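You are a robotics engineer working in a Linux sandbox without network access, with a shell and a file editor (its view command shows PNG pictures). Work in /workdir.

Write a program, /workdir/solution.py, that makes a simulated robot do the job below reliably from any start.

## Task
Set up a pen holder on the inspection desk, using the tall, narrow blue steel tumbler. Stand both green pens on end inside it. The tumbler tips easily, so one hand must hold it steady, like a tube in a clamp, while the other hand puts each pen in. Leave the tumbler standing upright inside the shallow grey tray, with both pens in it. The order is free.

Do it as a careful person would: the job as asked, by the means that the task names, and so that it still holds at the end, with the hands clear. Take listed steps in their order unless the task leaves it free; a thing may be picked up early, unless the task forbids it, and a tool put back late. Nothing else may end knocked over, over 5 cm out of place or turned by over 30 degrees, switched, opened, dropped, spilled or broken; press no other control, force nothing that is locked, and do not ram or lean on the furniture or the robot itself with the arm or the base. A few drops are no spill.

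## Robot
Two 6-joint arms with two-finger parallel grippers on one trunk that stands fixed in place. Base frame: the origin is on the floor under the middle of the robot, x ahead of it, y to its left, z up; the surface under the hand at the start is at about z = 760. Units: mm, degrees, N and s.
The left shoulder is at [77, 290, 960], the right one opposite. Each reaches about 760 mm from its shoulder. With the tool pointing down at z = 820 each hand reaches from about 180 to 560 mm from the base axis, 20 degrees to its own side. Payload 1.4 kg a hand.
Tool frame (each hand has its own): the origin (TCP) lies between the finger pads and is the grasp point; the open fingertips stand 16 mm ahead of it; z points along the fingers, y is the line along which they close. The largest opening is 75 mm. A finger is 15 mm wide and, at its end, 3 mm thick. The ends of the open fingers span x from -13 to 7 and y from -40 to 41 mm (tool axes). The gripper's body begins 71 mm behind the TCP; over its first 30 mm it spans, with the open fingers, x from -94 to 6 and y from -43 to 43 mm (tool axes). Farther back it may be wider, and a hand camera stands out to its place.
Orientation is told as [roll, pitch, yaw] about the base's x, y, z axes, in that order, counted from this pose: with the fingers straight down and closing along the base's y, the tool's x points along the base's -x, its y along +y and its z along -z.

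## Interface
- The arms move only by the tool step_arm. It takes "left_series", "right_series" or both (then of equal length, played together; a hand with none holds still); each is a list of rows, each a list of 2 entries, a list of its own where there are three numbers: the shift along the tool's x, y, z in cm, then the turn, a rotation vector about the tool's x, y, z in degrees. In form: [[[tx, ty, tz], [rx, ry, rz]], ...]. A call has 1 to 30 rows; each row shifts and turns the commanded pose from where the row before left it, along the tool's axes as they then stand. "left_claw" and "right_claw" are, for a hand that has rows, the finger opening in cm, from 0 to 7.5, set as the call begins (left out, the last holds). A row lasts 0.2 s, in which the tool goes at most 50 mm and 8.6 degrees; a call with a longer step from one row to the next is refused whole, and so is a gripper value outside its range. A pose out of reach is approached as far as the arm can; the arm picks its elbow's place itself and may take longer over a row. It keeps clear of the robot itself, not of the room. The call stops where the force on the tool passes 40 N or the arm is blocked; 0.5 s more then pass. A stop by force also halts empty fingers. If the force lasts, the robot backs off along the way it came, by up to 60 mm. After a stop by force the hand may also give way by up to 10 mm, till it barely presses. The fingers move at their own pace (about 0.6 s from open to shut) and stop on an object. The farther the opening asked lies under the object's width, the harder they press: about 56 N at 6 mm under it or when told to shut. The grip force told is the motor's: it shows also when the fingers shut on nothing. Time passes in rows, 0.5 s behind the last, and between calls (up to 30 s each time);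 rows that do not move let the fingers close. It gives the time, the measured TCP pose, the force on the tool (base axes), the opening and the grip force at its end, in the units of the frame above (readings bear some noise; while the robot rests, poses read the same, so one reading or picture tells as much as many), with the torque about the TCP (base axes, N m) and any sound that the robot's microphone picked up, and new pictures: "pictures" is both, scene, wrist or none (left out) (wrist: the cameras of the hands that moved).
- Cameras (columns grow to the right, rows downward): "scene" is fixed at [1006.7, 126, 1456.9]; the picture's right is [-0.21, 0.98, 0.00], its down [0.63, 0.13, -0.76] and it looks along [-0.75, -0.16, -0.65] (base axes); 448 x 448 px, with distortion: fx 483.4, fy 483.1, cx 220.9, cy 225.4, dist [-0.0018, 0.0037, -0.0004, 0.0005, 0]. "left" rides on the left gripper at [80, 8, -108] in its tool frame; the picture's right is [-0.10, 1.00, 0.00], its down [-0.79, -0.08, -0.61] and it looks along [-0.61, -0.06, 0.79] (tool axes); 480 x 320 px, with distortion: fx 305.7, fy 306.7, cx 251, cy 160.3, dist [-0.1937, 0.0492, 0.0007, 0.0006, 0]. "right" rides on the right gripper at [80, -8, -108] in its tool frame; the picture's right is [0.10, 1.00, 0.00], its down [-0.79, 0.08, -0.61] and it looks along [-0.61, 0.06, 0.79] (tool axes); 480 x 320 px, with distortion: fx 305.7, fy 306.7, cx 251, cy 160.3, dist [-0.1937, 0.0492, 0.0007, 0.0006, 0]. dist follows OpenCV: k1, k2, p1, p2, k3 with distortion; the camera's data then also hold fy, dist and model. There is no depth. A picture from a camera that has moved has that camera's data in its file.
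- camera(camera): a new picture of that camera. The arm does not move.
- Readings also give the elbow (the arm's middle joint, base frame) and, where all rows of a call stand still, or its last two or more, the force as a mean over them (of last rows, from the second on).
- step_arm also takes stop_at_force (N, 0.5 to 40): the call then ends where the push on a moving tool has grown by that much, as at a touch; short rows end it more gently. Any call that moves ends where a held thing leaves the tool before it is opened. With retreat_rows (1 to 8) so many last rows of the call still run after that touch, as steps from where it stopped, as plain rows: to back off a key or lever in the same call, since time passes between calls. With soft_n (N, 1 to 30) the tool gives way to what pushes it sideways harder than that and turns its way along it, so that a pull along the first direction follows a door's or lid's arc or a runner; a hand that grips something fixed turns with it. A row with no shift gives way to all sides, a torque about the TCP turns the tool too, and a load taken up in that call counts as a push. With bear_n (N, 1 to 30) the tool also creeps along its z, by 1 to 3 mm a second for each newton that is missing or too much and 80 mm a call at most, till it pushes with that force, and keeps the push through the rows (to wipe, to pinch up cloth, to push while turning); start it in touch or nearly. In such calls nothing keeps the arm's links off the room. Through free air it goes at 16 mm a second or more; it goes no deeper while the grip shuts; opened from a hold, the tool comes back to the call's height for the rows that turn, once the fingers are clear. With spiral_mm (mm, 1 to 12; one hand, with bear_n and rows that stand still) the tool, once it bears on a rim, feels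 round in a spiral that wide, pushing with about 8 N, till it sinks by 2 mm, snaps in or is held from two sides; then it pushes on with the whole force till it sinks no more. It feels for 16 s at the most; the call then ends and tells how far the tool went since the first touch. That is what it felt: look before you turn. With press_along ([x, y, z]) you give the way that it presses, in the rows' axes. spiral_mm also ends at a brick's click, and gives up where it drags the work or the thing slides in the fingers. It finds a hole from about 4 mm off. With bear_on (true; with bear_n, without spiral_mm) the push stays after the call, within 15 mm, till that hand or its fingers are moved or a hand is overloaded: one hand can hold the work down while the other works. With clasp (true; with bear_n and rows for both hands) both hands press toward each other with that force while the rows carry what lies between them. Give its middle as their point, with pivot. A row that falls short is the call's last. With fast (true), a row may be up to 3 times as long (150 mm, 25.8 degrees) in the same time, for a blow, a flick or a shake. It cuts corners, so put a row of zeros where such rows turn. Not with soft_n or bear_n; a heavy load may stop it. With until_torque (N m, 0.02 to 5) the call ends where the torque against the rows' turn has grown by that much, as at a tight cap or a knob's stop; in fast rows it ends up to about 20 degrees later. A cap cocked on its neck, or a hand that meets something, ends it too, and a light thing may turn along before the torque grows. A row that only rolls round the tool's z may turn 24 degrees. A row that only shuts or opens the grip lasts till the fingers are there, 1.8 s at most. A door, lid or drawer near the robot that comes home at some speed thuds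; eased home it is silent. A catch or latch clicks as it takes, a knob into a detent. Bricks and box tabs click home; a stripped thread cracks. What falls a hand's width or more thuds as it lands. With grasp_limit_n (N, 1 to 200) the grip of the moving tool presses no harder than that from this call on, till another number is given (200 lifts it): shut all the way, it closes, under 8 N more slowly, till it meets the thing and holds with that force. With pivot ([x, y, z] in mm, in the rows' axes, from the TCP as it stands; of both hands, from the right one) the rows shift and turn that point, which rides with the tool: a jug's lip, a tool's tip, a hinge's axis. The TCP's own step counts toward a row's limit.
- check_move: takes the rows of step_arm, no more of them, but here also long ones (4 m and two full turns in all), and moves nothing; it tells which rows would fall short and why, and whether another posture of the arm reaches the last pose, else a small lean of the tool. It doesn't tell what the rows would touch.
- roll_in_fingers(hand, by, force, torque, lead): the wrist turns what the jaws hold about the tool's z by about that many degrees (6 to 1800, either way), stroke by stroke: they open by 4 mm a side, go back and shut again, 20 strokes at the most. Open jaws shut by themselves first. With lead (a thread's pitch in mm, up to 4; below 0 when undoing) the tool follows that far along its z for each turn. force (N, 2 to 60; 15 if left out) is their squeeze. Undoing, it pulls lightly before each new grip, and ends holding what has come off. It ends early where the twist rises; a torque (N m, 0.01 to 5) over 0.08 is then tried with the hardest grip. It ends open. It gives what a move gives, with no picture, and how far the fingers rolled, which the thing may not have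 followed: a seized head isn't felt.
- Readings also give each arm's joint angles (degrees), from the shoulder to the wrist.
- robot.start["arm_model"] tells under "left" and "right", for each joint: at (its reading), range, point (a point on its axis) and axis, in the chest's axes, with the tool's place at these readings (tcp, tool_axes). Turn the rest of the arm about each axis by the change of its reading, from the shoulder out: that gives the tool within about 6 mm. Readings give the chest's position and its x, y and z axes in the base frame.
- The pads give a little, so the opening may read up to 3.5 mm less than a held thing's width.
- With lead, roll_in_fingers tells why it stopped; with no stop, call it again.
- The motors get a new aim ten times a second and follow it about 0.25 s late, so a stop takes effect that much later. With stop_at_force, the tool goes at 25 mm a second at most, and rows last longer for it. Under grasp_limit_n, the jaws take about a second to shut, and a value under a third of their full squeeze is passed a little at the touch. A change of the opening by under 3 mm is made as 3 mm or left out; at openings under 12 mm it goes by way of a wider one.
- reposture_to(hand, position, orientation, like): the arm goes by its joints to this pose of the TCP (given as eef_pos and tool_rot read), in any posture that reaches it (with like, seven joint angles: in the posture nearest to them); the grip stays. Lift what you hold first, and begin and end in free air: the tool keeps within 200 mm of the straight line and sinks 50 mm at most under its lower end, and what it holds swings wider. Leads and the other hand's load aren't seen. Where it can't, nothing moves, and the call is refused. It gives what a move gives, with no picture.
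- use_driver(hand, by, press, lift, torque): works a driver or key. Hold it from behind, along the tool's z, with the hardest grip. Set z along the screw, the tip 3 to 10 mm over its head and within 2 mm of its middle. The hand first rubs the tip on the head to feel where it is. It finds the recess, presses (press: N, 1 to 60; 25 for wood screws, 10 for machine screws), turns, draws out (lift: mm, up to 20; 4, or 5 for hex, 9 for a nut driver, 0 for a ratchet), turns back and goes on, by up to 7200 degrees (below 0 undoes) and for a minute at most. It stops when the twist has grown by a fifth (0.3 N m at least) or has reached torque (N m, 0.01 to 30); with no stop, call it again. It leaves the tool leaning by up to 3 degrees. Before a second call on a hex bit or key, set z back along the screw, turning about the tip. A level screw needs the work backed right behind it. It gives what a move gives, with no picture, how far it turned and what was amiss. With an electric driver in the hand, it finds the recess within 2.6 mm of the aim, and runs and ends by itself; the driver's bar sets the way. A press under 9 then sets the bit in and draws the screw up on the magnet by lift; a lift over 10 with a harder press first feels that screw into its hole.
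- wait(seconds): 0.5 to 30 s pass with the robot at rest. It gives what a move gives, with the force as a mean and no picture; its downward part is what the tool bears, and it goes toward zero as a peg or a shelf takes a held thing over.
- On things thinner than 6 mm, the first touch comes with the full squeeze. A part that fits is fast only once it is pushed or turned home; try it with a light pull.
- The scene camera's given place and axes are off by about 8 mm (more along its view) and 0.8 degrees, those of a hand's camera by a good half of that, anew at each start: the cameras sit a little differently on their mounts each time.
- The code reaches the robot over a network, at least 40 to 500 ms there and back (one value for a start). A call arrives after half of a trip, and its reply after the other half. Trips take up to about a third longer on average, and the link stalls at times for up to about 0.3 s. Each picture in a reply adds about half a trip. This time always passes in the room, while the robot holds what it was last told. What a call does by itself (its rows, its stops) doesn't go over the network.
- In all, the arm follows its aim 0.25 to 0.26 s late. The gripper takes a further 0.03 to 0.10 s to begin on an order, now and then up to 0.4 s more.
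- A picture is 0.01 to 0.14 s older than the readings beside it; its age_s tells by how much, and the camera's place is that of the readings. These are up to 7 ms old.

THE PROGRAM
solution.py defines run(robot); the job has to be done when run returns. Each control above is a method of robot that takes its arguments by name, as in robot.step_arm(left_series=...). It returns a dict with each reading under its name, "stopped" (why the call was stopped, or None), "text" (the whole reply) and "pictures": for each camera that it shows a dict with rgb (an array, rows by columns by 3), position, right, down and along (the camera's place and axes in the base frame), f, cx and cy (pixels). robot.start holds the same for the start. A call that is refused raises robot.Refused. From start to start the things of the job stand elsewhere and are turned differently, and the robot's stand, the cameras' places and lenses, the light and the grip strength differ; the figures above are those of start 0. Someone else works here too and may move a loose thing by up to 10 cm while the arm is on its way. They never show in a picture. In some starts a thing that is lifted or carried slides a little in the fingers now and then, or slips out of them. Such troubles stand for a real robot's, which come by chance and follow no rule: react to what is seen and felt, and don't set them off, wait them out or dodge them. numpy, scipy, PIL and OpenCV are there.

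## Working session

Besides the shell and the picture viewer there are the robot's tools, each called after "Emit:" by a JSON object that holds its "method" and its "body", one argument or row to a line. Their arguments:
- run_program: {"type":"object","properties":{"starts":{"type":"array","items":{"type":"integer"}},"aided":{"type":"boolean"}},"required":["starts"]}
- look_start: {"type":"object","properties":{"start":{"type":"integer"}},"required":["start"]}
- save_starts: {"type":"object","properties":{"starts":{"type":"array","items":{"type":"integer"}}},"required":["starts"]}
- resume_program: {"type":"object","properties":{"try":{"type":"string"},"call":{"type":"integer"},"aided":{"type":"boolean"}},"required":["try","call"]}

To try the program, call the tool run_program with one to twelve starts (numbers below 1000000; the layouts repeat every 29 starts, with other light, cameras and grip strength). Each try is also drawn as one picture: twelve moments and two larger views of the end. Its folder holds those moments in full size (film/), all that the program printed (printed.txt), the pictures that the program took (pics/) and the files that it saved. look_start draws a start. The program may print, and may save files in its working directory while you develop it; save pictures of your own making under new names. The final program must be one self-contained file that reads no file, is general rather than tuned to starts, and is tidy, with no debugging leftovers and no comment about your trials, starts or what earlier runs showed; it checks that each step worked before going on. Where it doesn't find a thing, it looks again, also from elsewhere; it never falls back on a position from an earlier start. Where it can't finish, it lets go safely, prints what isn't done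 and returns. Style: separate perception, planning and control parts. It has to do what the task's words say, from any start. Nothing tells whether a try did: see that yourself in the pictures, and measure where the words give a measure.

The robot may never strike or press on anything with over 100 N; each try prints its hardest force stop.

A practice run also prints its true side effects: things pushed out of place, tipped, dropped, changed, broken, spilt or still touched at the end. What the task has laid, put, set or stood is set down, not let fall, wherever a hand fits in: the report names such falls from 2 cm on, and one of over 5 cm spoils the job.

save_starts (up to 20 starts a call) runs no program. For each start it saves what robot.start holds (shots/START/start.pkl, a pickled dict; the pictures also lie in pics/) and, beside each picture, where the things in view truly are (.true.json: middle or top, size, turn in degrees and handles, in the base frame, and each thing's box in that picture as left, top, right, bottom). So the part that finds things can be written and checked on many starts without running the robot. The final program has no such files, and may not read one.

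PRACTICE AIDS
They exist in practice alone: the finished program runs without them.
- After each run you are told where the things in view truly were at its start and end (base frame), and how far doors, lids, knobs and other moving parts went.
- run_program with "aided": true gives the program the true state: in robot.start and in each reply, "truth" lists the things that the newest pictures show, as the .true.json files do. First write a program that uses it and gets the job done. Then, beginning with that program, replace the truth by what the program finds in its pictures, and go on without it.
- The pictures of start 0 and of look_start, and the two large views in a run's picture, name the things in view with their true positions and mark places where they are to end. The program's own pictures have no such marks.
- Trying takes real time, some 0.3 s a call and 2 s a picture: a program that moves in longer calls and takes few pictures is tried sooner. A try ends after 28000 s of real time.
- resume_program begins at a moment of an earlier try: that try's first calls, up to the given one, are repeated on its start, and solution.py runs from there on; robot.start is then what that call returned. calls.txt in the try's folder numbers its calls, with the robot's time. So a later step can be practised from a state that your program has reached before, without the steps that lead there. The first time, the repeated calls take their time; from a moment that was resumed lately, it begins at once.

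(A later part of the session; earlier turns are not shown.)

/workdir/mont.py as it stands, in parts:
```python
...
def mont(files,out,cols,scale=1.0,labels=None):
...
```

Emit:
{"method": "resume_program", "body": {
  "try": "025_start207",
  "call": 167,
  "aided": true
}}

```text
start 207: the program ran to its end; ended at 306 s after 6 calls; force stops 0; side effects: none; picture: runs/030_start207/film.png
truly, at the start (base frame, mm): steel tumbler middle [315.0, 68.0, 850.0], turned 85.0 degrees; pen middle [376.0, -317.0, 765.0], turned -124.0 degrees; flask top [315.0, 68.0, 768.0], turned 85.0 degrees; pen middle [306.0, -162.0, 765.0], turned -66.0 degrees; sample tray top [384.0, 311.0, 768.0], turned 98.0 degrees; sample tray middle [384.0, 311.0, 780.0], turned 98.0 degrees; ink pad middle [600.0, 50.0, 768.0], turned -90.0 degrees; cord route card middle [560.0, 230.0, 760.0], turned -90.0 degrees; head route card middle [560.0, -100.0, 760.0], turned -87.0 degrees; QC PASS stamp middle [560.0, 380.0, 799.0], turned -90.0 degrees
truly, at the end (base frame, mm): steel tumbler middle [391.0, 308.0, 858.0], turned 128.0 degrees; pen middle [384.0, 311.0, 844.0], turned -46.0 degrees; flask top [391.0, 308.0, 776.0], turned 128.0 degrees; pen middle [397.0, 310.0, 842.0], turned -51.0 degrees; sample tray top [384.0, 311.0, 768.0], turned 98.0 degrees; sample tray middle [384.0, 311.0, 780.0], turned 98.0 degrees; QC PASS stamp middle [560.0, 380.0, 799.0], turned -90.0 degrees; cord route card middle [560.0, 230.0, 760.0], turned -90.0 degrees; grey rag middle [632.0, -425.0, 773.0], its own corners [[604.0, -333.0, 761.0], [666.0, -415.0, 762.0], [652.0, -538.0, 764.0], [543.0, -433.0, 762.0]], 38% lying open; inspection form middle [630.0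, 530.0, 760.0], its own corners [[521.0, 598.0, 760.0], [529.0, 451.0, 761.0], [739.0, 461.0, 760.0], [731.0, 609.0, 760.0]], 100% lying open; ink pad middle [600.0, 50.0, 768.0], turned -90.0 degrees; sample motor head middle [810.0, 260.0, 897.0], turned -55.0 degrees; qc desk left drawer middle [494.0, 337.0, 604.0], slid to 0.0 (shut 0.0, open 427.0)
truly, parts that move: qc desk left drawer slides from 0 (shut) to 427 (open) mm: 0 at the start, 0 to 0 on the way, 0 at the end; qc desk right drawer slides from 0 (shut) to 427 (open) mm: 0 at the start, 0 to 0 on the way, 0 at the end
[('steel tumbler', [391.0, 308.0, 858.0], 0), ('pen', [384.0, 311.0, 844.0], 74), ('pen', [397.0, 310.0, 842.0], 89)]
```

Emit:
{"method": "resume_program", "body": {
  "try": "025_start208",
  "call": 152,
  "aided": true
}}

```text
start 208: the program ran to its end; ended at 238 s after 6 calls; force stops 0; side effects: none; picture: runs/031_start208/film.png
truly, at the start (base frame, mm): steel tumbler middle [518.0, 47.0, 850.0], turned -162.0 degrees; pen middle [465.0, -209.0, 765.0], turned 106.0 degrees; flask top [518.0, 47.0, 768.0], turned -162.0 degrees; pen middle [330.0, -115.0, 765.0], turned -102.0 degrees; sample tray top [427.0, 211.0, 768.0], turned 171.0 degrees; sample tray middle [427.0, 211.0, 780.0], turned 171.0 degrees; ink pad middle [650.0, 100.0, 768.0], turned -90.0 degrees; head route card middle [610.0, -50.0, 760.0], turned -87.0 degrees; cord route card middle [610.0, 280.0, 760.0], turned -90.0 degrees
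truly, at the end (base frame, mm): steel tumbler middle [430.0, 216.0, 858.0], turned -143.0 degrees; pen middle [427.0, 227.0, 844.0], turned -110.0 degrees; flask top [430.0, 216.0, 776.0], turned -143.0 degrees; pen middle [435.0, 214.0, 841.0], turned -107.0 degrees; sample tray top [427.0, 211.0, 768.0], turned 171.0 degrees; sample tray middle [427.0, 211.0, 780.0], turned 171.0 degrees; cord route card middle [610.0, 280.0, 760.0], turned -90.0 degrees; ink pad middle [650.0, 100.0, 768.0], turned -90.0 degrees; QC PASS stamp middle [610.0, 430.0, 799.0], turned -90.0 degrees; head route card middle [610.0, -50.0, 760.0], turned -87.0 degrees; sample motor head middle [860.0, 310.0, 897.0], turned -55.0 degrees
truly, parts that move: qc desk left drawer slides from 0 (shut) to 427 (open) mm: 0 at the start, 0 to 0 on the way, 0 at the end; qc desk right drawer slides from 0 (shut) to 427 (open) mm: 0 at the start, 0 to 0 on the way, 0 at the end
[('steel tumbler', [430.0, 216.0, 858.0], 0), ('pen', [427.0, 227.0, 844.0], 75), ('pen', [435.0, 214.0, 841.0], 67)]
```

Emit:
{"method": "resume_program", "body": {
  "try": "025_start209",
  "call": 173,
  "aided": true
}}

```text
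start 209: the program ran to its end; ended at 291 s after 6 calls; force stops 0; side effects: none; picture: runs/032_start209/film.png
truly, at the start (base frame, mm): steel tumbler middle [371.0, 36.0, 850.0], turned 32.0 degrees; pen middle [471.0, -313.0, 765.0], turned -12.0 degrees; flask top [371.0, 36.0, 768.0], turned 32.0 degrees; pen middle [513.0, -91.0, 765.0], turned 110.0 degrees; sample tray top [449.0, 195.0, 768.0], turned 171.0 degrees; sample tray middle [449.0, 195.0, 780.0], turned 171.0 degrees; ink pad middle [650.0, 50.0, 768.0], turned -90.0 degrees; cord route card middle [610.0, 230.0, 760.0], turned -90.0 degrees; head route card middle [610.0, -100.0, 760.0], turned -87.0 degrees
truly, at the end (base frame, mm): steel tumbler middle [453.0, 193.0, 858.0], turned 23.0 degrees; pen middle [456.0, 202.0, 844.0], turned -102.0 degrees; flask top [453.0, 193.0, 776.0], turned 23.0 degrees; pen middle [446.0, 196.0, 842.0], turned -83.0 degrees; sample tray top [449.0, 195.0, 768.0], turned 171.0 degrees; sample tray middle [449.0, 195.0, 780.0], turned 171.0 degrees; cord route card middle [610.0, 230.0, 760.0], turned -90.0 degrees; ink pad middle [650.0, 50.0, 768.0], turned -90.0 degrees; sample motor head middle [860.0, 260.0, 897.0], turned -55.0 degrees; head route card middle [610.0, -100.0, 760.0], turned -87.0 degrees
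truly, parts that move: qc desk left drawer slides from 0 (shut) to 427 (open) mm: 0 at the start, 0 to 0 on the way, 0 at the end; qc desk right drawer slides from 0 (shut) to 427 (open) mm: 0 at the start, 0 to 0 on the way, 0 at the end
[('steel tumbler', [453.0, 193.0, 858.0], 0), ('pen', [456.0, 202.0, 844.0], 74), ('pen', [446.0, 196.0, 842.0], 72)]
```

```bash
cd /workdir && cp dev/final_v9.py solution.py && md5sum solution.py runs/025_start200/solution.py runs/025_start209/solution.py && grep -c "truth\|Wrapped\|#dbg" solution.py; tail -10 solution.py; for s in 200 201 202 203 204 205 206 207 208 209; do echo "$s: $(tr '\n' '|' < runs/025_start$s/printed.txt | cut -c1-260)"; done; python3 - <<'E'
import sys,glob,cv2,numpy as np
sys.path.append('/workdir');from mont import mont
ims=[];ids=[]
for p in sorted(glob.glob('/workdir/runs/02[6-9]_*')+glob.glob('/workdir/runs/03[0-2]_*')):
    f=sorted(glob.glob(p+'/pics/*_left.png'))[-1]
    ims.append((255*(cv2.imread(f)/255.)**.55).astype(np.uint8)[40:280,130:370]);ids.append(p.split('start')[-1])
mont(ims,'/workdir/pics/m1.png',4,1.5,ids)
E
```

```text
86c8fb6e13601a5bc6aae06d1574e00c  solution.py
86c8fb6e13601a5bc6aae06d1574e00c  runs/025_start200/solution.py
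86c8fb6e13601a5bc6aae06d1574e00c  runs/025_start209/solution.py
0

def run(robot):
    job = Job(robot)
    if not job.work():
        job.let_go()
        print(f"Not done: {'; '.join(job.left_undone())}.")
    elif job.lost_over_mouth:
        print("Not sure: the tumbler stands in the tray, but a pen was lost at its mouth and may not be inside.")
    else:
        print("Done: both pens stand in the tumbler, and the tumbler stands in the tray.")
200: Setback: the pen has been moved.|Done: both pens stand in the tumbler, and the tumbler stands in the tray.|
201: Done: both pens stand in the tumbler, and the tumbler stands in the tray.|
202: Setback: stopped in row 7 (left hand): the held thing left the tool; the commanded pose is now the measured one.|Setback: the tumbler slid in the fingers and was set down.|Done: both pens stand in the tumbler, and the tumbler stands in the tray.|
203: Done: both pens stand in the tumbler, and the tumbler stands in the tray.|
204: Done: both pens stand in the tumbler, and the tumbler stands in the tray.|
205: Setback: the pen is not where it was.|Setback: stopped in row 6 (right hand): the held thing left the tool; the commanded pose is now the measured one.|Done: both pens stand in the tumbler, and the tumbler stands in the tray.|
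206: Setback: the pen is not where it was.|Done: both pens stand in the tumbler, and the tumbler stands in the tray.|
207: Done: both pens stand in the tumbler, and the tumbler stands in the tray.|
208: Done: both pens stand in the tumbler, and the tumbler stands in the tray.|
209: Done: both pens stand in the tumbler, and the tumbler stands in the tray.|
```

View /workdir/pics/m1.png

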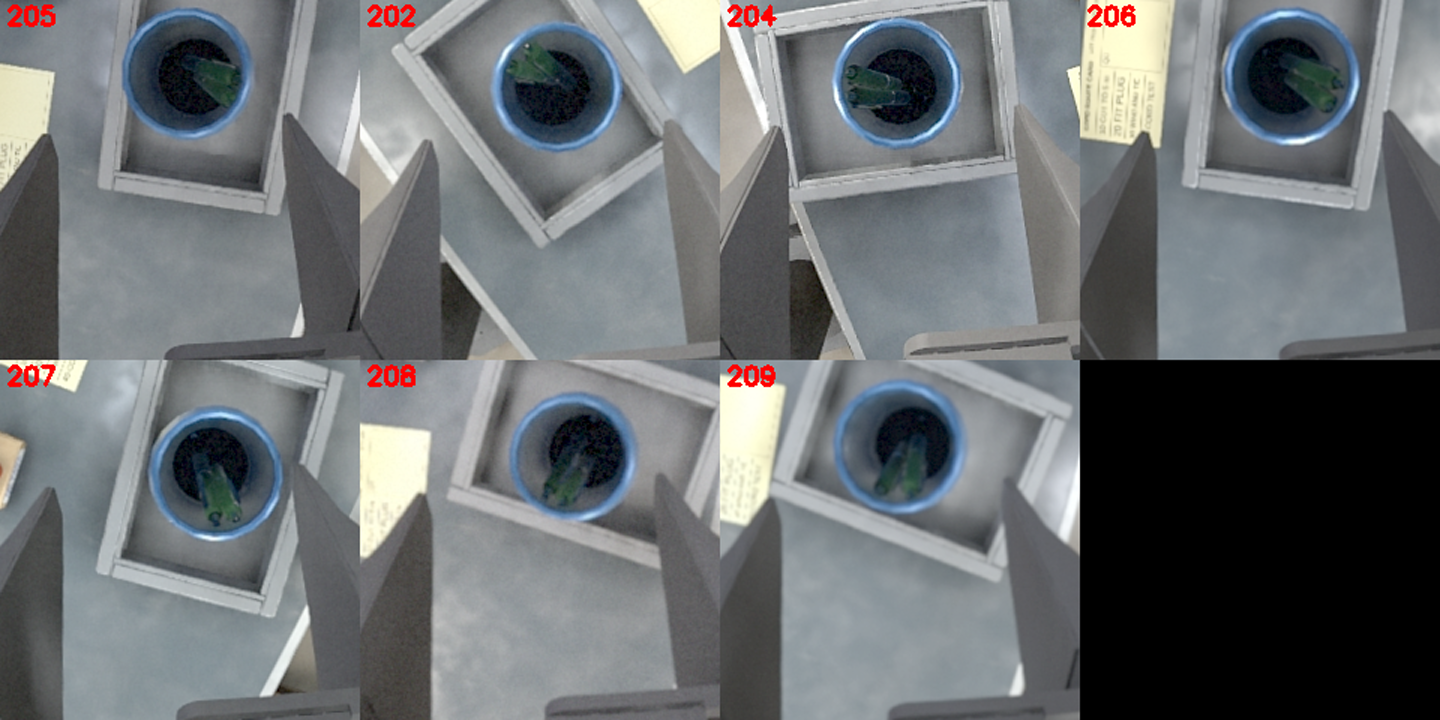

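```bash
cd /workdir && md5sum solution.py dev/final_v9.py && python3 -m py_compile solution.py && echo compiled && wc -l solution.py && grep -nE "truth|open\(|pickle|imwrite|\.save\(" solution.py; ls
```

```text
86c8fb6e13601a5bc6aae06d1574e00c  solution.py
86c8fb6e13601a5bc6aae06d1574e00c  dev/final_v9.py
compiled
2014 solution.py
__pycache__
build.py
dev
mont.py
pics
runs
shots
solution.py
src
start0
summ.py
summ2.py
```

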